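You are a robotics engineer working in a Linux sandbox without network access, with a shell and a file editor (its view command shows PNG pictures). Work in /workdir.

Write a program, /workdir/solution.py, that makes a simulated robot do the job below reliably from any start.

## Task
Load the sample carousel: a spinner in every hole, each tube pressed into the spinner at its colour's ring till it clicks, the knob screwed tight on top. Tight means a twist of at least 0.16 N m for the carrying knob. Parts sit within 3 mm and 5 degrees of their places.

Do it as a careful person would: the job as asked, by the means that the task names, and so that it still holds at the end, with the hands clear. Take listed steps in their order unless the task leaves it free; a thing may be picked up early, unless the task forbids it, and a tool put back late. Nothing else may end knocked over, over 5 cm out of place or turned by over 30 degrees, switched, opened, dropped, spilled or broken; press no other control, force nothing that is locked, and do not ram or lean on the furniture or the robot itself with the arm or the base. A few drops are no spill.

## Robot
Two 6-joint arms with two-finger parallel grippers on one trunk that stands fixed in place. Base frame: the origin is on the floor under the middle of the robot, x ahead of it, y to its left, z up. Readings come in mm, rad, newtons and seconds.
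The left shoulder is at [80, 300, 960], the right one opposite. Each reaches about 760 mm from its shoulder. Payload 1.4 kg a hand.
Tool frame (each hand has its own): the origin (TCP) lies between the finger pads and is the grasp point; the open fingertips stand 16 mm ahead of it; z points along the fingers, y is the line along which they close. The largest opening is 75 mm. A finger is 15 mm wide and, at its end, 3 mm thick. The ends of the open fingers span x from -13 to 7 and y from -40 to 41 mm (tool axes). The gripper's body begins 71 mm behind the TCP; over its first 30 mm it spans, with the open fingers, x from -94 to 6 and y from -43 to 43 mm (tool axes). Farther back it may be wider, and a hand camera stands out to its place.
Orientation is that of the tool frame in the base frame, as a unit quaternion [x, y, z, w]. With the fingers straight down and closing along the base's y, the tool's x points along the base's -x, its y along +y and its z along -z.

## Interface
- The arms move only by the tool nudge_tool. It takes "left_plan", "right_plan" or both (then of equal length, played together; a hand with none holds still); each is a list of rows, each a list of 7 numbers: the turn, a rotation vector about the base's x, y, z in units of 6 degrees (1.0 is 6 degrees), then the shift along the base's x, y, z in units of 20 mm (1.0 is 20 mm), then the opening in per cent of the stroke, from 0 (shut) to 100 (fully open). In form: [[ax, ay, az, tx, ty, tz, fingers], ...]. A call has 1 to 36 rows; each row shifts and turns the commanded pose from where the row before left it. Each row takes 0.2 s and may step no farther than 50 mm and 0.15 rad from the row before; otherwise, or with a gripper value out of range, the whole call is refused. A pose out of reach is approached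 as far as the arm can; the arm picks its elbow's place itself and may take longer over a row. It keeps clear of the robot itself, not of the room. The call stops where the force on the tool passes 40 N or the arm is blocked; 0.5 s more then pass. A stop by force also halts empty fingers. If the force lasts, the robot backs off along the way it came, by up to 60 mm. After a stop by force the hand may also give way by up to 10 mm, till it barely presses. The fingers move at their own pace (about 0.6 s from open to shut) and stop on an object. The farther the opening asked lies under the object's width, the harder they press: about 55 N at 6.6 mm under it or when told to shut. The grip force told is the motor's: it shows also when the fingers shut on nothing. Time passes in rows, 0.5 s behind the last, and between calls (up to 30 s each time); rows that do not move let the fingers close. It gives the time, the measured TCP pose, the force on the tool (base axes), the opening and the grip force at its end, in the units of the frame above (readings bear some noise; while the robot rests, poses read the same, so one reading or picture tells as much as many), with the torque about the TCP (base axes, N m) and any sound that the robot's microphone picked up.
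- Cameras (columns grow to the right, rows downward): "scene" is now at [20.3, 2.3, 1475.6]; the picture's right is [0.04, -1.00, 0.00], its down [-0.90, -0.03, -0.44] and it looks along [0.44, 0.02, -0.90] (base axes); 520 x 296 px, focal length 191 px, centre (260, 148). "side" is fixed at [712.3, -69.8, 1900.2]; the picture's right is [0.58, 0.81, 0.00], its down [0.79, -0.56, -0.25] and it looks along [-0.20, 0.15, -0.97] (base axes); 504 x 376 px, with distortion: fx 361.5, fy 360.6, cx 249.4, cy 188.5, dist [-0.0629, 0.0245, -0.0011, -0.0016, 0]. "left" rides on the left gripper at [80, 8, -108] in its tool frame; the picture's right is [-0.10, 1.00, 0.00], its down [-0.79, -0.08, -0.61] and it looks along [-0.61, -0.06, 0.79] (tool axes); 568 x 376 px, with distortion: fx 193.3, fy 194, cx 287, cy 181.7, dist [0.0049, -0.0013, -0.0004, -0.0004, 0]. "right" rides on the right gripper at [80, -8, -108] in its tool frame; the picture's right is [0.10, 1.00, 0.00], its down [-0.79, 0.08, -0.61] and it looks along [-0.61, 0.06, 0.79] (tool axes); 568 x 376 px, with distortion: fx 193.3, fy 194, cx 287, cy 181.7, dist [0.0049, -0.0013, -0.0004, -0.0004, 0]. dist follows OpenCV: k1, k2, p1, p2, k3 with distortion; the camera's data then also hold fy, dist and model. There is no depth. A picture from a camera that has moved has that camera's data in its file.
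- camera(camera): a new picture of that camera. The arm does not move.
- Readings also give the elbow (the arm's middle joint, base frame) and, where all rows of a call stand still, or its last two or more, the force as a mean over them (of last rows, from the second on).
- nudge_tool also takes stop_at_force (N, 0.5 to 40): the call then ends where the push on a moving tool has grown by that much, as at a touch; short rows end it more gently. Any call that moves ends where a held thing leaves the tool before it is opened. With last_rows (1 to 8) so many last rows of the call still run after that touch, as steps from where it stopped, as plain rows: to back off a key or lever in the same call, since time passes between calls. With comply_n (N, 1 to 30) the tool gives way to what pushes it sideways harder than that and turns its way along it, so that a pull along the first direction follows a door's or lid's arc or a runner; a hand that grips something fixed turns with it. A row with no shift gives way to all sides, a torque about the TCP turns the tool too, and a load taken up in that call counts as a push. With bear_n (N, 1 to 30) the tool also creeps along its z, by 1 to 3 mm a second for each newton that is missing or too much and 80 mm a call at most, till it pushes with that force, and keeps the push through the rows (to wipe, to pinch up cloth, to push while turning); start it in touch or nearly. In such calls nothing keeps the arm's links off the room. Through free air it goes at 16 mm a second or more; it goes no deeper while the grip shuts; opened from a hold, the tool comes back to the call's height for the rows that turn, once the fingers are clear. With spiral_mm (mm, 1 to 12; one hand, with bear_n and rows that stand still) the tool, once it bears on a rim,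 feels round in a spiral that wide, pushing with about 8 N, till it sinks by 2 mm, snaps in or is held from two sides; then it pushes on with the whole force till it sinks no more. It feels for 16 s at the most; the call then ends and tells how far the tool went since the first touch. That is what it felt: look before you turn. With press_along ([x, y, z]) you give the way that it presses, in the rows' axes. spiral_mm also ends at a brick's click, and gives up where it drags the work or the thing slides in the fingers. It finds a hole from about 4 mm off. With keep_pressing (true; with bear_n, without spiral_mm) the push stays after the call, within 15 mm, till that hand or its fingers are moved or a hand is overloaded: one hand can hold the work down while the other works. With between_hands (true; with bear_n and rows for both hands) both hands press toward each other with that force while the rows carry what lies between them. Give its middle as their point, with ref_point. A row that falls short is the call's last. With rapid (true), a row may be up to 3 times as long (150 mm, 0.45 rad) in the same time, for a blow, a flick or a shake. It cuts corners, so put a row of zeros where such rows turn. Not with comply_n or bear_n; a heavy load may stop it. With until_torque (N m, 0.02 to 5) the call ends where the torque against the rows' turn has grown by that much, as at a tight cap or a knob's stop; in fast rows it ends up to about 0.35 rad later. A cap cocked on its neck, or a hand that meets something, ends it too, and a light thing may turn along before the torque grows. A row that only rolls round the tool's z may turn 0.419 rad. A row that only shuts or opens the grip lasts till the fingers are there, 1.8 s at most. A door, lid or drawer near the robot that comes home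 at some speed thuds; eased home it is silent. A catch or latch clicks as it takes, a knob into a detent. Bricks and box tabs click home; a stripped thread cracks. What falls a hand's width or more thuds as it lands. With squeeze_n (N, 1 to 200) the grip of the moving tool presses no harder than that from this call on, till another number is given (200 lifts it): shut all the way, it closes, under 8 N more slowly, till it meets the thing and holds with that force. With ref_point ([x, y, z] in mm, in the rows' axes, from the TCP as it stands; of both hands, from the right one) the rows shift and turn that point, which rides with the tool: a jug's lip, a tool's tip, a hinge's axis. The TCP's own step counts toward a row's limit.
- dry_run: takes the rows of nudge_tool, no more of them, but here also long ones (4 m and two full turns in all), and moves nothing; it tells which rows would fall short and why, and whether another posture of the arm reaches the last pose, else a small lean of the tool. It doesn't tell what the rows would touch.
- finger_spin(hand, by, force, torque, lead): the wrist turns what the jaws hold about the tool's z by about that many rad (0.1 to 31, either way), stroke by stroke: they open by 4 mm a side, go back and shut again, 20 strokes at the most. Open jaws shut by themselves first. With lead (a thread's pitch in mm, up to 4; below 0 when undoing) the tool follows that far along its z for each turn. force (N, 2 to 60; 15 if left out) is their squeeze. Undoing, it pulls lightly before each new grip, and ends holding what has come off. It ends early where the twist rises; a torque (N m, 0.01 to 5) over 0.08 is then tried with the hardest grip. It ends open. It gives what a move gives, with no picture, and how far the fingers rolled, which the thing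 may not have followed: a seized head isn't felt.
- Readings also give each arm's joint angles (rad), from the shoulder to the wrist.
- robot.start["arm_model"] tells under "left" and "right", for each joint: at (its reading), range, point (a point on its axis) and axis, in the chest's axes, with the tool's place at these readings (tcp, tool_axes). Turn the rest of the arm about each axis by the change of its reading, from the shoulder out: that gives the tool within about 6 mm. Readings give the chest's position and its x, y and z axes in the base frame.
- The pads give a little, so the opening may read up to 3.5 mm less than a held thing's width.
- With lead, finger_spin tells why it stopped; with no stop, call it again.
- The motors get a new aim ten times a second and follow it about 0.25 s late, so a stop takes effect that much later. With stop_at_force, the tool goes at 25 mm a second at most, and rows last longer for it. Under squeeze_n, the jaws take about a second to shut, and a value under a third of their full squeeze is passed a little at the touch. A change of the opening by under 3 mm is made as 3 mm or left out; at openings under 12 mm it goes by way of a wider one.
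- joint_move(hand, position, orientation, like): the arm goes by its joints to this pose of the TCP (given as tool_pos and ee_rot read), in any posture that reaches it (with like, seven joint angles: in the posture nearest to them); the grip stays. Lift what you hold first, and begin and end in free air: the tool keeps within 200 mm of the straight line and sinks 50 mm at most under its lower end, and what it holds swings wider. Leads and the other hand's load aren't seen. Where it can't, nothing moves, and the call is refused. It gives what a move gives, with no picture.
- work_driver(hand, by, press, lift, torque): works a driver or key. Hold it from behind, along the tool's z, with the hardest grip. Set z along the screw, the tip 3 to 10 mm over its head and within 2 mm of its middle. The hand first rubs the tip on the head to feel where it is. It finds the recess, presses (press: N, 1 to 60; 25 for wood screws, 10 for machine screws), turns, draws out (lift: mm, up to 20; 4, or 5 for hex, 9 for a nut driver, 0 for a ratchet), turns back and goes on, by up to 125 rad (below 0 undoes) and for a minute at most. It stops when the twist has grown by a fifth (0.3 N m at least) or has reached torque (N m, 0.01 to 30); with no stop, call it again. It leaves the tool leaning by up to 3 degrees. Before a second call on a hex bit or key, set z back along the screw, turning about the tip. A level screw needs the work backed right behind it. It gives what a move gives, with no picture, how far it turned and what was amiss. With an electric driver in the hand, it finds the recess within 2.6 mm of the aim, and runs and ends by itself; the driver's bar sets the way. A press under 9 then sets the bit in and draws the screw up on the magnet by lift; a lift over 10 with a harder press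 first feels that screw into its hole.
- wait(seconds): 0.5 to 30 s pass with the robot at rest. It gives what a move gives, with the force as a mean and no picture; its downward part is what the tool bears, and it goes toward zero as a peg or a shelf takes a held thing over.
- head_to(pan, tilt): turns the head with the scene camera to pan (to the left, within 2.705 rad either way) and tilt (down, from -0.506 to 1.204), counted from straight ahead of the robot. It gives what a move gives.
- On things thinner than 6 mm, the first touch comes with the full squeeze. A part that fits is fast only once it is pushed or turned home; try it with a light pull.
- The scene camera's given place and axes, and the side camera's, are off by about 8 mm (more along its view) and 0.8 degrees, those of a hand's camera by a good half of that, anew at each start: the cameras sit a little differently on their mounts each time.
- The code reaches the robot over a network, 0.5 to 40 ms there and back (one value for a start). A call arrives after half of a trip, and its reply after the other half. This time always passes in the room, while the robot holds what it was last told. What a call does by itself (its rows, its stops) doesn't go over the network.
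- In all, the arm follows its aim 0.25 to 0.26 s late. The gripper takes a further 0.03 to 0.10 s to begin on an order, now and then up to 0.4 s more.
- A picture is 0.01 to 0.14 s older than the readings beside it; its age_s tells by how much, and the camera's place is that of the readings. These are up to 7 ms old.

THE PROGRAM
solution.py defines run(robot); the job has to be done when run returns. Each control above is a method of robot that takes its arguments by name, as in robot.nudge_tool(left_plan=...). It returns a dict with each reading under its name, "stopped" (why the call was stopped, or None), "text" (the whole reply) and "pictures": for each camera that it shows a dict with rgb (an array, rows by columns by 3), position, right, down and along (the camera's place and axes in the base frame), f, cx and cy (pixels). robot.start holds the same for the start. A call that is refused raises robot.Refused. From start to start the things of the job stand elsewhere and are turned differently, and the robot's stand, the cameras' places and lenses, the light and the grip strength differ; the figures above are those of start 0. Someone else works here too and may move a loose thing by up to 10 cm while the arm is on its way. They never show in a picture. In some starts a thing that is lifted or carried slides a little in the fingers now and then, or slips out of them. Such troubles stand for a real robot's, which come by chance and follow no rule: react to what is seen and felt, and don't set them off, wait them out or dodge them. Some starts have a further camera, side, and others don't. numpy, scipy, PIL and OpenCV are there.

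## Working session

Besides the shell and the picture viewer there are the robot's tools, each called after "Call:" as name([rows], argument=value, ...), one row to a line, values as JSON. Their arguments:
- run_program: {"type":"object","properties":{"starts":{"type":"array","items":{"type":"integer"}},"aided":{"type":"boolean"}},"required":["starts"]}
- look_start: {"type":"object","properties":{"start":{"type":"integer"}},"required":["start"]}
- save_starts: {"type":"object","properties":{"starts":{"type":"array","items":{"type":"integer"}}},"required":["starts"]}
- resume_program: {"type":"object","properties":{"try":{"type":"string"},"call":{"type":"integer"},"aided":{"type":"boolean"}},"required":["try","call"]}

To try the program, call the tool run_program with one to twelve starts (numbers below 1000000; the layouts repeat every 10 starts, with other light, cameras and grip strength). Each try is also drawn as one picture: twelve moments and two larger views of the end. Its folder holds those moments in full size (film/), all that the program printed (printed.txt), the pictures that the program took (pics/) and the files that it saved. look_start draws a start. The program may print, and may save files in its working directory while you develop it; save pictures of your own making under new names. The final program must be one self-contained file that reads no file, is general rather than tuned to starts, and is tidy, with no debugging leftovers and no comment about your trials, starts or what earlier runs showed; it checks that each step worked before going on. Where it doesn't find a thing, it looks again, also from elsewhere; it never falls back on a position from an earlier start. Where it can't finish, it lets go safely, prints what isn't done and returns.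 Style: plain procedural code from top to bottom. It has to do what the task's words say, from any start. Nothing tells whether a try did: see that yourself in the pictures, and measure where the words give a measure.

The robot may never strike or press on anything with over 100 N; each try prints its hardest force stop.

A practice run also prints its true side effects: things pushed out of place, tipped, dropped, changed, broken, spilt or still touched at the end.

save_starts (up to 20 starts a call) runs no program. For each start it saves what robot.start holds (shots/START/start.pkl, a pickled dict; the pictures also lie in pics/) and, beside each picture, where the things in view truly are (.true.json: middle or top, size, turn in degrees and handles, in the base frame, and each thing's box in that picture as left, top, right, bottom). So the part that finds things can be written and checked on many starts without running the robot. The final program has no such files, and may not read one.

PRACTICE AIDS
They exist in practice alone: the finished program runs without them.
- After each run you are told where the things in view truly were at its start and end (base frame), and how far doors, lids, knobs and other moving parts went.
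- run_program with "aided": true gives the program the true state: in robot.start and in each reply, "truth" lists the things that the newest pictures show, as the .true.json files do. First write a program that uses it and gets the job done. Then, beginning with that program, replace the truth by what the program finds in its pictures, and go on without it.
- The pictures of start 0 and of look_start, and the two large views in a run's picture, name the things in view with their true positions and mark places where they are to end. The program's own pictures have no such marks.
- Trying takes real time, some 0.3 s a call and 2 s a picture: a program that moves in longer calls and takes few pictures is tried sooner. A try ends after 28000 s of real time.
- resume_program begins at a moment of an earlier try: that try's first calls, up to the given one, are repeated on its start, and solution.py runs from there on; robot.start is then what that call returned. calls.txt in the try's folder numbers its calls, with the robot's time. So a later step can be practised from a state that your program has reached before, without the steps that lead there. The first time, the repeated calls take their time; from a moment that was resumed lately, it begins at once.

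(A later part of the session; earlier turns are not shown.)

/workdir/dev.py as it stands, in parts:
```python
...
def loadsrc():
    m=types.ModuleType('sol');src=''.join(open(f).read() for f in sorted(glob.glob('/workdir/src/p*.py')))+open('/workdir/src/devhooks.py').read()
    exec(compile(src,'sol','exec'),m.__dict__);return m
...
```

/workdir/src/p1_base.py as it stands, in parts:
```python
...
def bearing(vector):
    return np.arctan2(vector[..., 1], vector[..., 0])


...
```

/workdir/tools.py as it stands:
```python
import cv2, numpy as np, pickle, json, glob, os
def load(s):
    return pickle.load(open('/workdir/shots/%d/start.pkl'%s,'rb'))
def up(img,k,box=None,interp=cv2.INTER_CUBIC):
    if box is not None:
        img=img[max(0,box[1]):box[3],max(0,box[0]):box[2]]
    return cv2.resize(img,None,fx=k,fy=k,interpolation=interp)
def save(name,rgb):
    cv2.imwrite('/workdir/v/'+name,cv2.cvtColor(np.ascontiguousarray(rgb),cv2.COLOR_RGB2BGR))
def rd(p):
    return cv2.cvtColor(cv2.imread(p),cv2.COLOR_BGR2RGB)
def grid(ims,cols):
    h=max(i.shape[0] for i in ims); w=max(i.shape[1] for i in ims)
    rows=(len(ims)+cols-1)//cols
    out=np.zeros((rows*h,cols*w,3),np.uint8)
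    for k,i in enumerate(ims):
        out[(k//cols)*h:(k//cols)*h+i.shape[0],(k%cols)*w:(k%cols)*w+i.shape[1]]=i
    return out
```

```bash
cd /workdir; for k in 30 31 32 33 34 35 36 37 38 39 41 46; do echo "== $k"; grep -E "SETBACK|DOUBT|REFUSED|MISSING|TEXT" runs/022_start$k/log.txt | grep -v -E "snap|Heard: nothing" | cut -c1-210 | sed -e 's/ROOTS.*MISSING/MISSING/' | awk '{ if (length($0)>150) $0=substr($0,1,150); print}' | head -12; done
```

```text
== 30
[294 863s] SETBACK load_tube (3,) no free way for the left arm 
[296 869s] SETBACK load_tube (3,) no free way for the left arm 
[298 875s] SETBACK load_tube (3,) no free way for the left arm 
[300 882s] SETBACK load_tube (3,) no free way for the left arm 
== 31
[146 496s] SETBACK load_spinner (5,) the fingers did not get round the spinner 5 
[339 987s] TEXT nudge_tool None ['left hand out of reach, approached as far as the arm can: row 7 (row 7: the arm would meet the other arm; short by 9
[343 1012s] TEXT nudge_tool None ['left hand out of reach, approached as far as the arm can: row 1 (row 1: the arm would meet the other arm; short by 
[468 1387s] look right blackT:0.80/20 carousel:0.83/290 greenT:0.64/25 purpleT:0.03/35 redT:0.06/32 S1:0.49/63 S2:0.75/68 S3:0.88/69 S4:0.74/65 S5:0.6
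[473 1403s] look right blackT:0.76/21 carousel:0.81/290 greenT:0.76/25 purpleT:0.03/35 redT:0.03/32 S1:0.49/63 S2:0.66/68 S3:0.88/68 S4:0.69/65 S5:0.6
[478 1423s] look right blackT:0.85/20 carousel:0.78/293 greenT:0.72/25 purpleT:0.03/35 redT:0.03/32 S1:0.43/63 S2:0.74/68 S3:0.93/69 S4:0.69/65 S5:0.5
[482 1451s] look right blackT:0.86/21 carousel:0.76/292 greenT:0.76/25 purpleT:0.03/35 redT:0.03/32 S1:0.53/64 S2:0.66/68 S3:0.90/69 S4:0.75/65 S5:0.5
[1181 3999s] SETBACK tighten_knob () the knob did not come tight 
== 32
[717 2202s] TEXT nudge_tool None ['right hand out of reach, approached as far as the arm can: row 3 (row 3: the arm would meet the other arm; short by
[719 2207s] TEXT nudge_tool None ['right hand out of reach, approached as far as the arm can: row 3 (row 3: the arm would meet the other arm; short by
[721 2212s] TEXT nudge_tool None ['right hand out of reach, approached as far as the arm can: row 3 (row 3: the arm would meet the other arm; short by
[723 2217s] TEXT nudge_tool None ['right hand out of reach, approached as far as the arm can: row 2 (row 2: the arm would meet the other arm; short by
[726 2224s] SETBACK press ('black tube',) the black tube did not click 
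[734 2242s] TEXT nudge_tool None ['right hand out of reach, approached as far as the arm can: row 3 (row 3: the arm would meet the other arm; short by
[736 2248s] TEXT nudge_tool None ['right hand out of reach, approached as far as the arm can: row 3 (row 3: the arm would meet the other arm; short by
[738 2253s] TEXT nudge_tool None ['right hand out of reach, approached as far as the arm can: row 3 (row 3: the arm would meet the other arm; short by
[740 2257s] TEXT nudge_tool None ['right hand out of reach, approached as far as the arm can: row 2 (row 2: the arm would meet the other arm; short by
[743 2263s] SETBACK press ('black tube',) the black tube did not click 
[749 2279s] TEXT nudge_tool None ['right hand out of reach, approached as far as the arm can: row 3 (row 3: the arm would meet the other arm; short by
[751 2284s] TEXT nudge_tool None ['right hand out of reach, approached as far as the arm can: row 3 (row 3: the arm would meet the other arm; short by
== 33
[407 1216s] TEXT nudge_tool None ['right hand out of reach, approached as far as the arm can: row 4 (row 4: the arm would meet the other arm; short by
[407 1216s] REFUSED it found no way there; nothing moved
[407 1216s] REFUSED it found no way there; nothing moved
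[1105 3664s] look left blackT:0.09/100 blueT:0.21/39 carousel:0.11/95 greenT:0.17/23 knob:0.13/84 orangeT:0.16/140 purpleT:0.01/71 redT:0.53/55 S2:0.3
[1105 3664s] SETBACK tighten_knob () the carousel is not where it was 
[1129 3743s] look left blackT:0.03/101 blueT:0.20/44 carousel:0.07/129 greenT:0.15/26 knob:0.23/78 orangeT:0.07/149 purpleT:0.10/78 redT:0.13/38 S2:0.
[1129 3743s] SETBACK tighten_knob () the carousel is not where it was 
[1142 3792s] look left blackT:0.03/91 blueT:0.11/45 carousel:0.12/154 greenT:0.04/47 knob:0.00/55 orangeT:0.15/150 purpleT:0.00/83 redT:0.07/30 S2:0.2
[1142 3792s] SETBACK tighten_knob () the carousel is not where it was 
[1158 3842s] look left blackT:0.06/85 blueT:0.28/46 carousel:0.12/156 greenT:0.02/46 knob:0.22/81 orangeT:0.01/151 purpleT:0.09/88 redT:0.83/48 S2:0.0
[1158 3842s] SETBACK tighten_knob () the carousel is not where it was 
== 34
[1128 3731s] TEXT nudge_tool stopped in row 23 (left hand): the held thing left the tool; the commanded pose is now the measured one ['stopped in row 
[1129 3732s] SETBACK tighten_knob () the left arm stopped: stopped in row 23 (left hand): the held thing left the tool; the commanded pose is now the 
[1234 4197s] TEXT nudge_tool stopped in row 21 (left hand): the held thing left the tool; the commanded pose is now the measured one ['stopped in row 
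[1235 4198s] SETBACK tighten_knob () the left arm stopped: stopped in row 21 (left hand): the held thing left the tool; the commanded pose is now the 
[1340 4659s] TEXT nudge_tool stopped in row 25 (left hand): the held thing left the tool; the commanded pose is now the measured one ['stopped in row 
[1341 4660s] SETBACK tighten_knob () the left arm stopped: stopped in row 25 (left hand): the held thing left the tool; the commanded pose is now the 
[1597 5783s] SETBACK tighten_knob () the knob did not come tight 
== 35
[361 1010s] TEXT nudge_tool None ['heard: thud']
[383 1068s] look left blackT:0.00/46 blueT:0.12/80 carousel:1.00/49 greenT:0.12/60 orangeT:0.08/50 purpleT:0.12/59 redT:0.00/48 S1:0.88/43 S3:0.67/42 
[383 1068s] SETBACK load_tube (3,) the tube rack is not where it was 
[399 1110s] look left blackT:0.00/47 blueT:0.01/96 carousel:0.84/37 greenT:0.01/73 orangeT:0.26/86 purpleT:0.00/31 redT:0.15/55 S1:0.69/32 S3:0.80/30 
[399 1110s] SETBACK load_tube (3,) the tube rack is not where it was 
[403 1121s] SETBACK load_tube (3,) no free way for the left arm 
[406 1130s] SETBACK load_tube (3,) no free way for the left arm 
== 36
[179 591s] SETBACK load_spinner (3,) the spinner 7 did not go in 
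== 37
== 38
[1096 3798s] SETBACK tighten_knob () the knob did not come tight 
[1368 4903s] SETBACK tighten_knob () the knob did not come tight 
[1586 5858s] look left blackT:0.06/98 blueT:0.16/44 carousel:0.12/92 greenT:0.09/11 knob:0.14/78 orangeT:0.20/144 purpleT:0.01/75 redT:0.07/44 S1:0.20
[1586 5858s] SETBACK tighten_knob () the carousel is not where it was 
[1600 5915s] look left blackT:0.08/89 blueT:0.12/40 carousel:0.15/103 greenT:0.20/15 knob:0.37/68 orangeT:0.14/144 purpleT:0.11/83 redT:0.61/23 S1:0.2
[1600 5915s] SETBACK tighten_knob () the carousel is not where it was 
== 39
[698 2105s] TEXT nudge_tool None ["left hand out of reach, approached as far as the arm can: row 4 (row 4: the arm would meet the robot's body; short 
[700 2110s] TEXT nudge_tool None ["left hand out of reach, approached as far as the arm can: row 3 (row 3: the arm would meet the robot's body; short 
[702 2115s] TEXT nudge_tool None ["left hand out of reach, approached as far as the arm can: row 3 (row 3: the arm would meet the robot's body; short 
[704 2121s] TEXT nudge_tool None ["left hand out of reach, approached as far as the arm can: row 2 (row 2: the arm would meet the robot's body; short 
[707 2126s] SETBACK press ('red tube',) the red tube did not click 
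[713 2142s] TEXT nudge_tool None ["left hand out of reach, approached as far as the arm can: row 4 (row 4: the arm would meet the robot's body; short 
[715 2148s] TEXT nudge_tool None ["left hand out of reach, approached as far as the arm can: row 3 (row 3: the arm would meet the robot's body; short 
[717 2155s] TEXT nudge_tool None ["left hand out of reach, approached as far as the arm can: row 3 (row 3: the arm would meet the robot's body; short 
[719 2162s] TEXT nudge_tool None ["left hand out of reach, approached as far as the arm can: row 3 (row 3: the arm would meet the robot's body; short 
[722 2169s] SETBACK press ('red tube',) the red tube did not click 
[730 2190s] TEXT nudge_tool None ["left hand out of reach, approached as far as the arm can: row 4 (row 4: the arm would meet the robot's body; short 
[732 2198s] TEXT nudge_tool None ["left hand out of reach, approached as far as the arm can: row 3 (row 3: the arm would meet the robot's body; short 
== 41
[86 317s] SETBACK load_spinner (4,) a pose is out of the left arm's reach 
== 46
[160 503s] TEXT nudge_tool None ['left hand out of reach, approached as far as the arm can: row 3 (row 3: the arm would meet the other arm; short by 2
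[170 527s] SETBACK load_spinner (3,) the spinner 7 could not be lined up 
```

```bash
cd /workdir && for k in 31 33 38 34; do echo "== $k"; grep -E "KNOB ON|TIGHTEN|STROKE|SETBACK|PLAN knob" runs/022_start$k/log.txt | awk '/STROKE/{printf "(%s %s)", $5,$7; next}{print ""; print substr($0,1,100)}'; done
```

```text
== 31

[146 496s] SETBACK load_spinner (5,) the fingers did not get round the spinner 5 

[877 2694s] PLAN knob to None left cost 0.11 tilt 51.00 depth 8.00

[927 2835s] KNOB ON 7.90

[927 2835s] TIGHTEN left 78.00 120.00
(8.07 0.04)(7.28 0.03)(6.78 0.05)(6.46 0.05)(6.14 0.07)(5.75 0.10)(5.36 -0.01)(4.90 0.06)(4.45 0.03)(4.12 0.01)(3.72 0.00)(3.34 0.02)(2.77 0.02)(2.45 0.03)(2.13 0.00)(1.76 0.04)(1.47 0.03)(0.90 0.13)(0.55 0.01)(0.47 0.11)(0.46 -0.04)(0.38 -0.01)(0.51 0.06)(0.53 0.03)(0.60 0.02)(0.58 0.08)(0.52 0.01)(0.65 0.04)(0.66 0.05)(0.59 -0.03)(0.66 0.02)(0.71 0.04)(0.67 -0.02)(0.78 0.05)(0.79 0.06)(0.77 0.08)
[1181 3999s] SETBACK tighten_knob () the knob did not come tight 

[1181 3999s] TIGHTEN left 78.00 120.00
(1.12 0.06)(0.80 0.02)(0.70 0.03)(0.74 0.22)(0.74 0.30)(0.44 0.31)== 33

[788 2435s] PLAN knob to None left cost 0.08 tilt 51.00 depth 8.00

[878 2681s] KNOB ON 7.65

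[878 2682s] TIGHTEN left 66.00 132.00
(7.86 0.04)(7.43 0.05)(6.99 0.09)(6.58 0.09)(6.08 0.07)(5.85 0.05)(5.31 0.07)(4.98 0.05)(4.61 0.10)(3.99 0.05)(3.60 0.06)(3.28 0.10)(2.98 0.07)(2.47 0.06)(2.00 0.04)(1.81 0.08)(1.42 0.06)(0.87 0.18)(0.57 -0.02)(0.54 0.04)(0.46 0.02)(0.41 0.16)(0.43 0.14)(0.50 0.16)(0.58 0.03)(0.48 0.08)(0.65 0.06)(0.47 0.04)(0.53 0.09)
[1105 3664s] SETBACK tighten_knob () the carousel is not where it was 

[1106 3667s] TIGHTEN left 66.00 132.00
(0.95 0.03)(0.54 0.02)
[1129 3743s] SETBACK tighten_knob () the carousel is not where it was 

[1130 3747s] TIGHTEN left 66.00 132.00
(0.89 0.04)
[1142 3792s] SETBACK tighten_knob () the carousel is not where it was 

[1144 3799s] TIGHTEN left 66.00 132.00
(1.02 0.09)
[1158 3842s] SETBACK tighten_knob () the carousel is not where it was 
== 38

[818 2561s] PLAN knob to None left cost 0.14 tilt 51.00 depth 8.00

[851 2643s] KNOB ON 7.79

[851 2644s] TIGHTEN left 66.00 126.00
(8.19 0.07)(7.72 0.07)(7.08 0.09)(6.84 0.04)(6.27 0.05)(5.82 0.08)(5.39 0.07)(4.92 0.06)(4.48 0.06)(4.14 0.05)(3.72 0.07)(3.21 0.05)(2.76 0.07)(2.36 0.09)(1.95 0.05)(1.70 0.08)(1.18 0.10)(0.72 0.16)(0.49 0.01)(0.62 0.03)(0.64 0.15)(0.70 -0.01)(0.59 0.17)(0.73 0.04)(0.75 0.07)(0.66 0.15)(0.64 0.00)(0.62 0.16)(0.71 0.09)(0.88 0.09)(0.68 -0.02)(0.54 0.01)(0.61 0.23)(0.57 0.09)
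[1096 3798s] SETBACK tighten_knob () the knob did not come tight 

[1096 3799s] TIGHTEN left 72.00 132.00
(1.80 0.04)(0.64 0.01)(0.46 0.01)(0.40 0.01)(0.49 -0.03)(0.45 0.06)(0.47 0.04)(0.47 0.03)(0.41 0.03)(0.43 -0.01)(0.40 0.00)(0.39 0.00)(0.37 0.04)(0.32 -0.01)(0.33 -0.04)(0.26 0.02)(0.26 0.02)(0.35 -0.01)(0.29 0.01)(0.26 0.05)(0.41 0.00)(0.26 0.04)(0.31 0.09)(0.20 -0.03)(0.20 0.00)(0.21 -0.01)(0.20 -0.02)(0.13 0.05)(0.24 0.06)(0.25 -0.03)(0.14 -0.02)(0.23 0.03)
[1368 4903s] SETBACK tighten_knob () the knob did not come tight 

[1368 4903s] TIGHTEN left 72.00 132.00
(0.93 0.04)(0.28 -0.01)(0.18 0.10)(0.18 -0.02)(0.15 -0.02)(0.19 -0.02)(0.15 -0.02)(0.16 0.09)(0.12 -0.02)(0.10 -0.04)(0.11 -0.02)(0.13 -0.05)(0.12 -0.04)(0.13 -0.02)(0.11 0.00)(0.07 -0.02)(0.05 0.02)(0.11 0.02)(0.08 0.15)(0.13 0.10)(0.05 0.03)(0.09 -0.01)(0.13 0.12)(0.15 0.04)(0.18 -0.03)(0.17 0.02)
[1586 5858s] SETBACK tighten_knob () the carousel is not where it was 

[1588 5872s] TIGHTEN left 72.00 132.00
(0.86 0.00)
[1600 5915s] SETBACK tighten_knob () the carousel is not where it was 
== 34

[803 2522s] PLAN knob to None left cost 0.18 tilt 51.00 depth 8.00

[925 2875s] KNOB ON 8.06

[925 2876s] TIGHTEN left 78.00 126.00
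(7.53 0.03)(7.06 0.06)(6.78 0.02)(6.59 0.05)(6.14 0.01)(5.83 0.03)(5.25 0.06)(4.90 0.01)(4.36 0.05)(3.87 0.00)(3.70 0.08)(3.17 0.03)(2.64 0.03)(2.23 0.04)(1.78 0.03)(1.47 -0.03)(0.90 0.04)(0.49 0.00)(0.38 -0.02)(0.52 0.01)(0.63 0.01)(0.61 0.03)(0.67 -0.04)(0.86 -0.01)(0.73 0.03)
[1129 3732s] SETBACK tighten_knob () the left arm stopped: stopped in row 23 (left hand): the held t

[1129 3732s] TIGHTEN left 78.00 126.00
(1.11 -0.03)(0.81 0.01)(0.80 0.03)(0.77 -0.07)(0.65 0.00)(0.67 -0.03)(0.72 -0.10)(0.58 -0.03)(0.38 -0.03)(0.40 -0.01)(0.64 0.05)(0.70 -0.01)(0.62 -0.03)
[1235 4198s] SETBACK tighten_knob () the left arm stopped: stopped in row 21 (left hand): the held t

[1235 4198s] TIGHTEN left 78.00 126.00
(1.14 0.01)(0.75 -0.05)(0.68 -0.02)(0.82 -0.02)(0.68 -0.05)(0.55 -0.01)(0.63 -0.01)(0.59 0.00)(0.62 -0.02)(0.66 -0.04)(0.57 -0.03)(0.53 -0.01)(0.62 0.03)(0.65 0.07)
[1341 4660s] SETBACK tighten_knob () the left arm stopped: stopped in row 25 (left hand): the held t

[1341 4660s] TIGHTEN left 78.00 126.00
(0.99 0.03)(0.78 -0.02)(0.77 0.00)(0.63 -0.03)(0.57 -0.03)(0.62 0.01)(0.56 -0.01)(0.63 0.01)(0.56 0.01)(0.59 -0.08)(0.65 0.05)(0.58 0.02)(0.58 0.03)(0.66 0.03)(0.61 0.06)(0.57 0.05)(0.56 0.11)(0.55 0.01)(0.60 0.02)(0.63 -0.04)(0.72 0.02)(0.64 0.18)(0.62 0.01)(0.70 0.01)(0.68 0.06)(0.67 0.01)(0.60 0.02)(0.70 0.06)(0.70 0.00)(0.65 0.08)(0.62 0.09)(0.55 0.01)(0.76 0.10)(0.76 0.00)
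[1597 5783s] SETBACK tighten_knob () the knob did not come tight 
```

View /workdir/runs/022_start31/film.png

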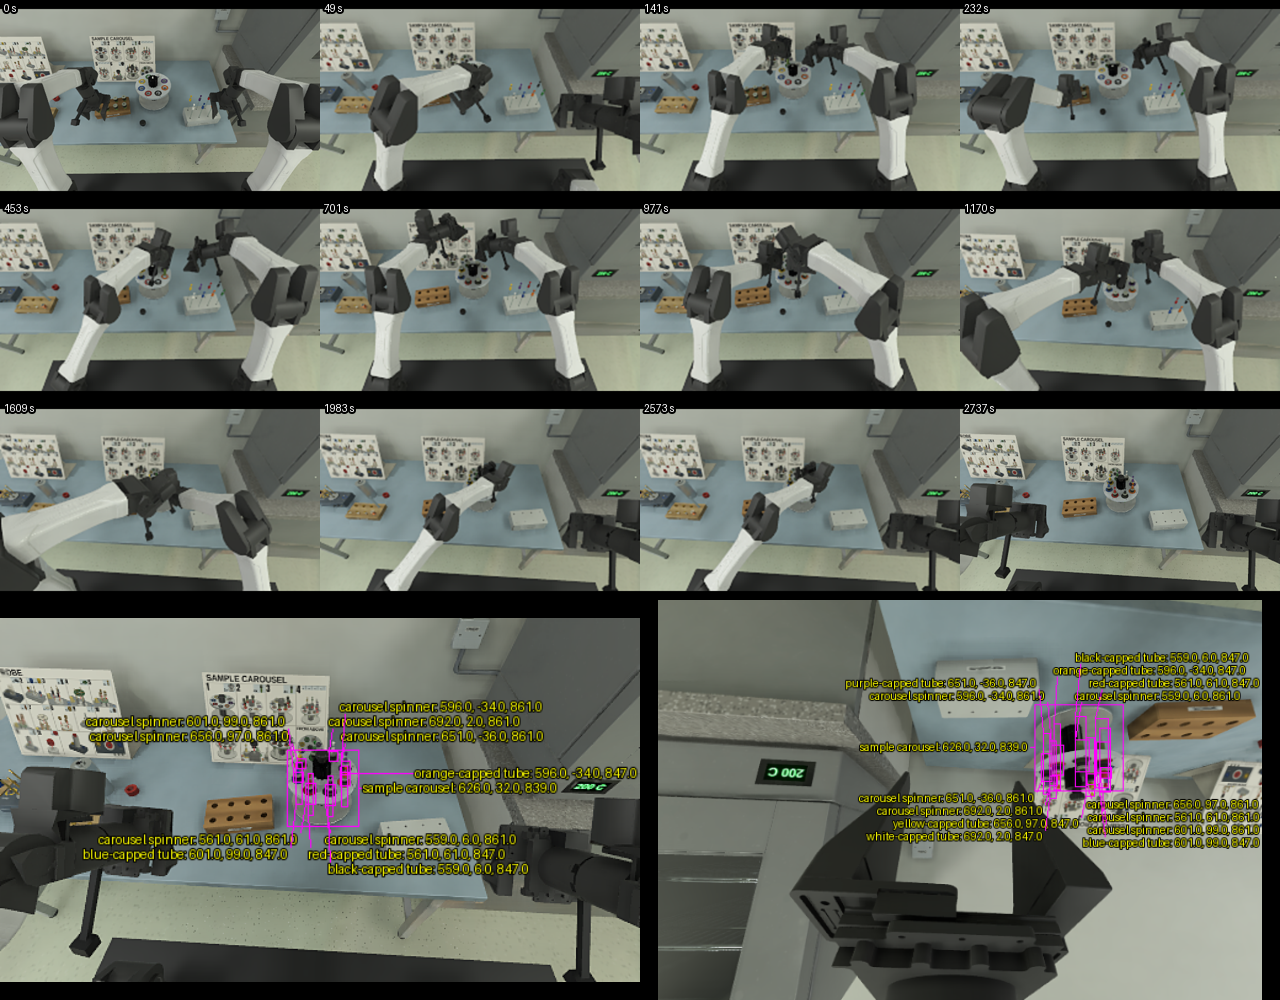

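```bash
cd /workdir && cat dev.py | head -60; cat > t26.py <<'E'
from dev import *
import sys,pickle
M=loadsrc()
np.set_printoptions(precision=2,suppress=True,linewidth=200)
def calls(d):
    f=open(d+'/calls.pkl','rb');out=[]
    while True:
        try: out.append(pickle.load(f))
        except EOFError: return out
if __name__=='__main__':
  d='runs/%03d_start%s'%(int(sys.argv[1]),sys.argv[2]);a,b=int(sys.argv[3]),int(sys.argv[4]);h=sys.argv[5]
  for n,name,kw,o in calls(d):
    if a<=n<=b and name!='camera':
        rows=np.array(kw.get(h+'_plan',[[0]*7]))
        R=M.Rotation.from_quat(o[h+'_ee_rot']).as_matrix()
        print(n,name[:5],len(rows),'turn',rows[:,:3].sum(0)*6,'pos',np.array(o[h+'_tool_pos']),'az %.1f'%(M.bearing(R[:,2])/M.DEG),'F',np.array(o[h+'_ft_force']),'T',np.array(o[h+'_wrist_torque']),'op',o[h+'_opening'],o[h+'_grip_force'],o.get('heard') or '')
E
grep STROKE runs/022_start33/log.txt | sed -n 15,24p; python t26.py 22 33 1005 1060 left
```

```text
import sys,types,pickle,time,copy
from tools import *
np.set_printoptions(precision=2,suppress=True,linewidth=200)
def loadsrc():
    m=types.ModuleType('sol');src=''.join(open(f).read() for f in sorted(glob.glob('/workdir/src/p*.py')))+open('/workdir/src/devhooks.py').read()
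    exec(compile(src,'sol','exec'),m.__dict__);return m
def overlay(rgb,shown,k=3,box=None,gam=.7,text=''):
    im=up((255*(rgb/255.)**gam).astype('u1'),k).copy()
    if shown is not None:
        e,rest,ok=shown
        for u,o in zip(e.pixels,ok):
            cv2.circle(im,tuple(np.round((u*k+(k-1)/2)*16).astype(int)),12,(0,255,0) if o else (255,0,255),-1,cv2.LINE_AA,4)
    im=im[::-1,::-1]
    if box is not None: im=im[max(0,box[1])*k:box[3]*k,max(0,box[0])*k:box[2]*k]
    im=np.ascontiguousarray(im);cv2.putText(im,text,(5,20),0,0.6,(255,255,0),2)
    return im
def wire(M,s,hand,pic,names,k=8,centre=None,half=(40,40),gam=.6,text=''):
    """zoomed crop with the model's edges as dots"""
    known={};lens=M.hand_lens(s,hand,pic,known)
    e=M.joined(M.outline(s,M.draw_scene(s,known),lens,names,known,spacing=1.2),M.finger_outline(s,hand,lens,known) if hand in names else None)
    u=M.project(lens,np.array(centre)[None])[0].round().astype(int)
    x0,y0=max(u[0]-half[0],0),max(u[1]-half[1],0)
    im=up((255*(pic['rgb']/255.)**gam).astype('u1'),k,(x0,y0,u[0]+half[0],u[1]+half[1])).copy()
    if e is not None:
        for p in M.project(lens,e.points): cv2.circle(im,tuple(np.round(((p-[x0,y0])*k+(k-1)/2)*16).astype(int)),16,(255,0,0),-1,cv2.LINE_AA,4)
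    im=np.ascontiguousarray(im[::-1,::-1]);cv2.putText(im,text,(5,20),0,0.6,(255,255,0),2)
    return im

def rundir(n,start=None):
    return sorted(glob.glob('/workdir/runs/%03d_start%s'%(n,'*' if start is None else start)))[0]
def getpic(d,call,cam):
    S=[c for c,t in snaps(d) if t==cam];F=sorted((f for f in glob.glob(d+'/pics/*_%s.json'%cam) if not os.path.basename(f).startswith('000')),key=lambda f:int(os.path.basename(f).split('_')[0]))
    f=F[S.index(call)-len(S)]
    j=json.load(open(f));j['rgb']=rd(f[:-4]+'png');return j
def snaps(d): return [(int(os.path.basename(f)[:4]),os.path.basename(f)[5:-4]) for f in sorted(glob.glob(d+'/snap/*.pkl'))]
def getsnap(d,call):
    f=sorted(glob.glob(d+'/snap/%04d_*.pkl'%call),key=lambda f:os.path.basename(f)[5:-4] not in('left','right','scene'))[0];s=types.SimpleNamespace(**pickle.load(open(f,'rb')));s.robot=None
    cam=os.path.basename(f)[5:-4]
    return s,cam,(getpic(d,call,cam) if cam in('left','right','scene') else None)
def getcalls(d):
    out=[];f=open(d+'/calls.pkl','rb')
    while True:
        try: out.append(pickle.load(f))
        except EOFError: return out
[991 3182s] STROKE height 2.00 torque 0.04 35.00 9.90
[998 3219s] STROKE height 1.81 torque 0.08 35.00 11.40
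[1006 3261s] STROKE height 1.42 torque 0.06 35.00 8.50
[1012 3291s] STROKE height 0.87 torque 0.18 35.00 10.90
[1020 3320s] STROKE height 0.57 torque -0.02 33.40 9.60
[1028 3350s] STROKE height 0.54 torque 0.04 33.40 10.40
[1037 3385s] STROKE height 0.46 torque 0.02 33.40 9.50
[1044 3418s] STROKE height 0.41 torque 0.16 33.40 9.90
[1054 3460s] STROKE height 0.43 torque 0.14 33.40 10.80
[1062 3497s] STROKE height 0.50 torque 0.16 33.20 12.30
1005 nudge 25 turn [   0.63   -4.89 -132.04] pos [570.7  83.5 954.1] az -89.5 F [-5.2 -2.5 -2.5] T [0.03 0.11 0.06] op 35.0 8.1 
1006 nudge 2 turn [ 0.73 -0.91  0.5 ] pos [570.6  83.  954.8] az -89.6 F [-2.4 -1.1 -1.9] T [-0.01  0.07  0.04] op 35.0 8.5 
1007 nudge 4 turn [0. 0. 0.] pos [571.3  82.8 956.8] az -89.4 F [-4.5 -0.5 -1.3] T [-0.01 -0.04  0.01] op 54.0 0.1 
1008 nudge 33 turn [ -1.02   4.92 131.67] pos [572.   80.  949.3] az 41.7 F [-1.  2.  0.] T [ 0.02  0.05 -0.02] op 54.0 0.0 
1010 nudge 4 turn [0. 0. 0.] pos [571.6  80.4 947.3] az 42.1 F [-4.1  4.3 -0.6] T [ 0.   -0.05 -0.02] op 35.1 11.4 
1011 nudge 25 turn [   0.28   -4.73 -132.12] pos [570.7  83.1 955.1] az -89.7 F [-5.  -3.4 -0.5] T [0.04 0.18 0.18] op 35.0 10.5 
1012 nudge 2 turn [ 0.93 -0.95  0.34] pos [570.8  82.7 955.6] az -89.7 F [-2.1 -1.5  0.1] T [-0.07  0.06  0.12] op 35.0 10.9 
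1013 nudge 4 turn [0. 0. 0.] pos [570.8  82.5 955.7] az -89.7 F [-1.5 -0.1 -0.1] T [0.   0.01 0.01] op 54.0 0.1 
1014 joint 1 turn [0 0 0] pos [570.5  81.8 956. ] az -89.7 F [-1.5 -0.2 -0.2] T [-0.03  0.01 -0.02] op 54.0 0.1 
1015 nudge 34 turn [ -1.49   4.9  131.96] pos [571.8  80.6 951.6] az 41.9 F [-4.   3.3 -1.8] T [-0.01 -0.01 -0.04] op 54.0 0.2 
1017 nudge 6 turn [-0.09 -0.09  0.05] pos [573.   80.  946.9] az 41.8 F [ 0.2 -0.2  0.2] T [ 0.01 -0.01  0.  ] op 54.0 0.1 
1018 nudge 4 turn [0. 0. 0.] pos [571.9  80.4 946.9] az 42.0 F [ 1.6 -2.6  2.2] T [-0.1   0.01 -0.02] op 35.1 11.3 
1019 nudge 25 turn [   0.36   -5.04 -132.07] pos [569.9  73.3 956.1] az -90.7 F [-2.9 -5.3  1. ] T [ 0.02  0.17 -0.02] op 33.4 9.3 
1020 nudge 2 turn [ 0.12 -2.05 -1.32] pos [569.3  71.8 956.6] az -90.9 F [-2.7 -1.6 -0.5] T [-0.09  0.17 -0.03] op 33.4 9.6 
1021 nudge 4 turn [0. 0. 0.] pos [571.5  71.4 962.6] az -90.6 F [-3.5 -0.9 -0.9] T [ 0.01 -0.01  0.04] op 53.6 0.1 
1022 nudge 19 turn [-0.39  5.13 78.36] pos [570.8  76.9 953.7] az -15.2 F [-2.8  2.2 -0.7] T [ 0.   -0.08  0.01] op 53.6 0.1 
1023 nudge 18 turn [-0.1   0.59 55.2 ] pos [571.7  81.1 950.4] az 41.9 F [ 1.7 -2.2  0.8] T [ 0.02  0.04 -0.01] op 53.6 0.1 
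1025 nudge 6 turn [ 0.25  0.44 -0.03] pos [570.   82.4 945.1] az 42.4 F [-0.1 -0.8  0.2] T [-0.02 -0.02 -0.04] op 53.6 0.0 
1026 nudge 4 turn [0. 0. 0.] pos [571.2  80.9 945.3] az 42.0 F [0.3 0.6 0.4] T [0.02 0.05 0.1 ] op 35.3 11.0 
1027 nudge 25 turn [  -0.36   -5.43 -131.86] pos [569.7  72.4 955.5] az -90.5 F [-4.3 -5.6  1.2] T [0.01 0.14 0.04] op 33.4 10.6 
1028 nudge 2 turn [-0.04 -1.95 -0.86] pos [569.2  71.1 955.9] az -90.7 F [-5.7 -1.5 -2.2] T [-0.12 -0.1   0.05] op 33.4 10.4 
1029 nudge 4 turn [0. 0. 0.] pos [570.2  70.9 958.2] az -90.5 F [-3.6 -0.9 -0.8] T [0.02 0.01 0.  ] op 54.3 0.0 
1030 joint 1 turn [0 0 0] pos [570.3  69.9 959.4] az -90.6 F [-2.5 -0.6 -0.8] T [-0.01 -0.04 -0.01] op 54.3 0.2 
1031 nudge 19 turn [-0.36  5.14 78.05] pos [569.4  77.8 953.5] az -15.2 F [-2.8  2.6  0.2] T [-0.03 -0.02 -0.04] op 54.3 0.1 
1032 nudge 18 turn [-0.09  0.6  55.15] pos [571.6  80.9 950.4] az 41.9 F [-2.   2.1 -0.8] T [ 0.02  0.   -0.01] op 54.3 0.1 
1034 nudge 6 turn [0.27 0.35 0.03] pos [571.1  80.9 949.2] az 41.9 F [-1.   3.3 -0.2] T [-0.02 -0.01 -0.04] op 54.3 0.0 
1035 nudge 4 turn [0. 0. 0.] pos [570.7  80.7 946.8] az 41.9 F [ 0.4  0.  -0.3] T [0.   0.07 0.06] op 35.1 10.2 
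1036 nudge 25 turn [  -0.09   -5.17 -132.08] pos [569.2  72.6 956.3] az -90.6 F [-3.9 -5.3  0.8] T [0.02 0.16 0.02] op 33.4 9.6 
1037 nudge 2 turn [ 0.   -2.22 -1.04] pos [568.9  71.  957. ] az -90.7 F [-3.7 -2.1 -1. ] T [-0.08  0.11 -0.06] op 33.4 9.5 
1038 nudge 4 turn [0. 0. 0.] pos [569.1  71.3 959.6] az -90.5 F [-4.1 -0.5 -1.2] T [-0.02 -0.02  0.  ] op 54.3 0.1 
1039 nudge 19 turn [-0.61  5.42 78.09] pos [569.7  78.  953.3] az -15.3 F [-2.4  2.7 -0.2] T [-0.03 -0.05 -0.03] op 54.3 0.0 
1040 nudge 18 turn [-0.09  0.6  55.18] pos [571.4  80.5 949.1] az 41.9 F [ 2.  -2.2  1.3] T [ 0.02  0.03 -0.03] op 54.3 0.1 
1042 nudge 4 turn [0. 0. 0.] pos [571.2  81.5 949. ] az 42.1 F [ 0.5 -0.1  0.8] T [-0.03  0.02 -0.02] op 35.1 7.9 
1043 nudge 25 turn [   0.45   -4.96 -132.07] pos [569.3  73.7 959. ] az -90.6 F [-5.  -4.9 -0.5] T [-0.02  0.08  0.16] op 33.4 9.6 
1044 nudge 2 turn [-0.14 -2.09 -1.13] pos [568.8  72.1 959.7] az -90.7 F [-4.9 -1.2 -1.3] T [-0.1   0.    0.06] op 33.4 9.9 
1045 nudge 4 turn [0. 0. 0.] pos [570.4  72.1 965.7] az -90.4 F [-5.3  0.  -0.8] T [-0.03 -0.02  0.  ] op 53.6 0.0 
1046 joint 1 turn [0 0 0] pos [570.9  72.  967.1] az -90.4 F [-4.9 -0.3 -1.7] T [-0.01 -0.04  0.01] op 53.6 0.0 
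1047 nudge 19 turn [-0.43  6.19 78.34] pos [567.9  78.5 952.8] az -15.0 F [-3.9  2.2  0.2] T [ 0.02 -0.05 -0.04] op 53.6 0.0 
1048 nudge 18 turn [-0.11  0.59 55.1 ] pos [571.1  81.5 949.5] az 41.9 F [-2.9  3.2 -0.6] T [-0.01  0.   -0.01] op 53.6 0.1 
1050 nudge 6 turn [ 0.03  0.13 -0.01] pos [571.1  81.4 949. ] az 42.1 F [-0.5  0.5 -1.4] T [ 0.   -0.01 -0.02] op 53.6 0.1 
1051 nudge 6 turn [ 0.16  0.99 -0.46] pos [568.8  82.7 944.6] az 42.5 F [ 1.2 -1.4  0.2] T [ 0.04 -0.01  0.02] op 53.6 0.0 
1052 nudge 4 turn [0. 0. 0.] pos [570.2  80.8 944.4] az 42.0 F [-3.   4.9  0.1] T [-0.04 -0.13 -0.06] op 35.1 12.2 
1053 nudge 25 turn [  -0.07   -5.66 -131.56] pos [568.5  73.  955.8] az -90.6 F [-3.2 -5.8 -2.5] T [0.   0.2  0.14] op 33.4 10.6 
1054 nudge 2 turn [-0.19 -2.08 -1.03] pos [568.2  71.3 956.6] az -90.7 F [-2.8 -3.9 -4. ] T [-0.09  0.22  0.08] op 33.4 10.8 
1055 nudge 4 turn [0. 0. 0.] pos [568.8  71.3 958. ] az -90.5 F [-3.3 -1.  -0.9] T [0. 0. 0.] op 54.5 0.1 
1056 nudge 19 turn [-0.39  5.49 78.11] pos [567.9  77.2 953.4] az -15.3 F [-3.9  1.8 -0.8] T [-0.01 -0.06 -0.06] op 54.5 0.0 
1057 nudge 18 turn [-0.09  0.61 55.14] pos [570.6  81.7 951.3] az 42.0 F [-0.8  1.6  0.1] T [0.03 0.   0.02] op 54.5 0.0 
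1059 nudge 6 turn [-0.36  0.28 -0.23] pos [570.8  80.9 943.7] az 42.0 F [-3.7  3.9 -1.8] T [ 0.02 -0.02  0.  ] op 54.5 0.1 
1060 nudge 4 turn [0. 0. 0.] pos [570.6  81.3 947.7] az 42.0 F [-1.8  2.5 -1.5] T [ 0.03 -0.01  0.02] op 35.1 12.8 
```

```bash
cd /workdir && cut -c1-200 runs/022_start37/log.txt | grep -v follow | head -40; cat t17.py
```

```text
[2 5s] look left left:0.96/168 ROOTS  
[4 12s] look right right:0.97/162 ROOTS  
[10 25s] overview carousel [  0.79 608.65  19.83   2.78   0.18 304.65 -32.17   2.3 ]
[10 27s] overview spinner rack [  0.83 484.65 299.83   1.41   0.48 476.65 251.83   1.41]
[10 28s] overview tube rack [   0.61  488.65 -268.17    2.15    0.38  568.65   27.83    1.2 ]
[10 28s] overview knob [  0.84 396.65 -48.17   0.     0.56 952.65 347.83   0.  ]
[11 33s] look left left:0.99/168 ROOTS  
[12 35s] look right right:1.00/162 ROOTS  
[12 35s] view right az 20.00 dist 270 dip 48.00 aside 0.00 hidden 0.00
[14 42s] recognise right tube rack [   0.65  448.65 -268.17    2.09] share 0.31 of 110
[14 42s] recognise right tube rack [   0.36  516.65 -276.17    0.58] share 0.25 of 99
[14 42s] view right az -60.00 dist 270 dip 48.00 aside 0.00 hidden 0.00
[16 49s] recognise right tube rack [   0.53  468.65 -260.17    2.3 ] share 0.37 of 108
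[16 49s] view right az 70.00 dist 270 dip 48.00 aside 0.00 hidden 0.00
[18 58s] recognise right tube rack [   0.57  456.65 -260.17    2.09] share 0.77 of 102
[18 58s] view left az -40.00 dist 270 dip 18.00 aside 0.00 hidden 0.12
[20 67s] recognise left tube rack [  0.2  644.65 -36.17   2.36] share 0.24 of 74
[20 67s] recognise left tube rack [  0.13 500.65 127.83  -0.1 ] share 0.00 of 0
[20 67s] recognise left tube rack [  0.13 660.65  55.83   0.94] share 0.14 of 96
[20 68s] view left az 20.00 dist 270 dip 18.00 aside -0.30 hidden 0.12
[22 77s] recognise left tube rack [  0.17 476.65  47.83   0.79] share 0.07 of 28
[22 77s] recognise left tube rack [  0.17 680.65 139.83   0.52] share 0.21 of 63
[22 77s] recognise left tube rack [  0.11 640.65  23.83   1.57] share 0.24 of 90
[22 78s] view left az -10.00 dist 270 dip 18.00 aside 0.00 hidden 0.12
[24 85s] recognise left tube rack [  0.18 472.65  87.83   0.31] share 0.00 of 0
[24 85s] recognise left tube rack [  0.16 672.65  91.83   2.09] share 0.23 of 84
[24 85s] recognise left tube rack [  0.15 652.65  31.83   0.79] share 0.13 of 78
[24 85s] view left az 20.00 dist 270 dip 48.00 aside -0.30 hidden 0.06
[26 93s] recognise left tube rack [  0.27 436.65 291.83   1.41] share 0.36 of 72
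[26 93s] recognise left tube rack [  0.25 384.65 251.83   2.98] share 0.07 of 28
[26 93s] view left az -60.00 dist 270 dip 48.00 aside 0.00 hidden 0.12
[28 99s] recognise left tube rack [  0.37 448.65 303.83   1.47] share 0.38 of 64
[28 99s] recognise left tube rack [  0.18 432.65 387.83   2.3 ] share 0.09 of 33
[28 100s] recognise left tube rack [  0.12 408.65 263.83   2.67] share 0.10 of 84
[28 100s] view left az -20.00 dist 270 dip 48.00 aside 0.00 hidden 0.12
[30 106s] recognise left tube rack [  0.37 440.65 299.83   1.41] share 0.26 of 95
[30 106s] recognise left tube rack [  0.17 404.65 355.83   2.98] share 0.17 of 23
[30 106s] FAILED the tube rack was not found Traceback (most recent call last):
  File "solution.py", line 1905, in run
    survey(s)
from dev import *
M=loadsrc()
def view(run,start,call,k=2):
    s,cam,pic=getsnap(rundir(run,start),call)
    r=M.fit_picture(s,cam,pic,sorted(M.bodies(s)))
    return overlay(pic['rgb'],s.shown,k=k,text='%d/%d call %d'%(run,start,call))
if __name__=='__main__':
    a=[tuple(map(int,x.split(','))) for x in sys.argv[1:]]
    ims=[view(*x) for x in a]
    if len(ims)%2: ims.append(ims[0]*0)
    save('t17.png',np.vstack([np.hstack(ims[i:i+2]) for i in range(0,len(ims),2)]))
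```

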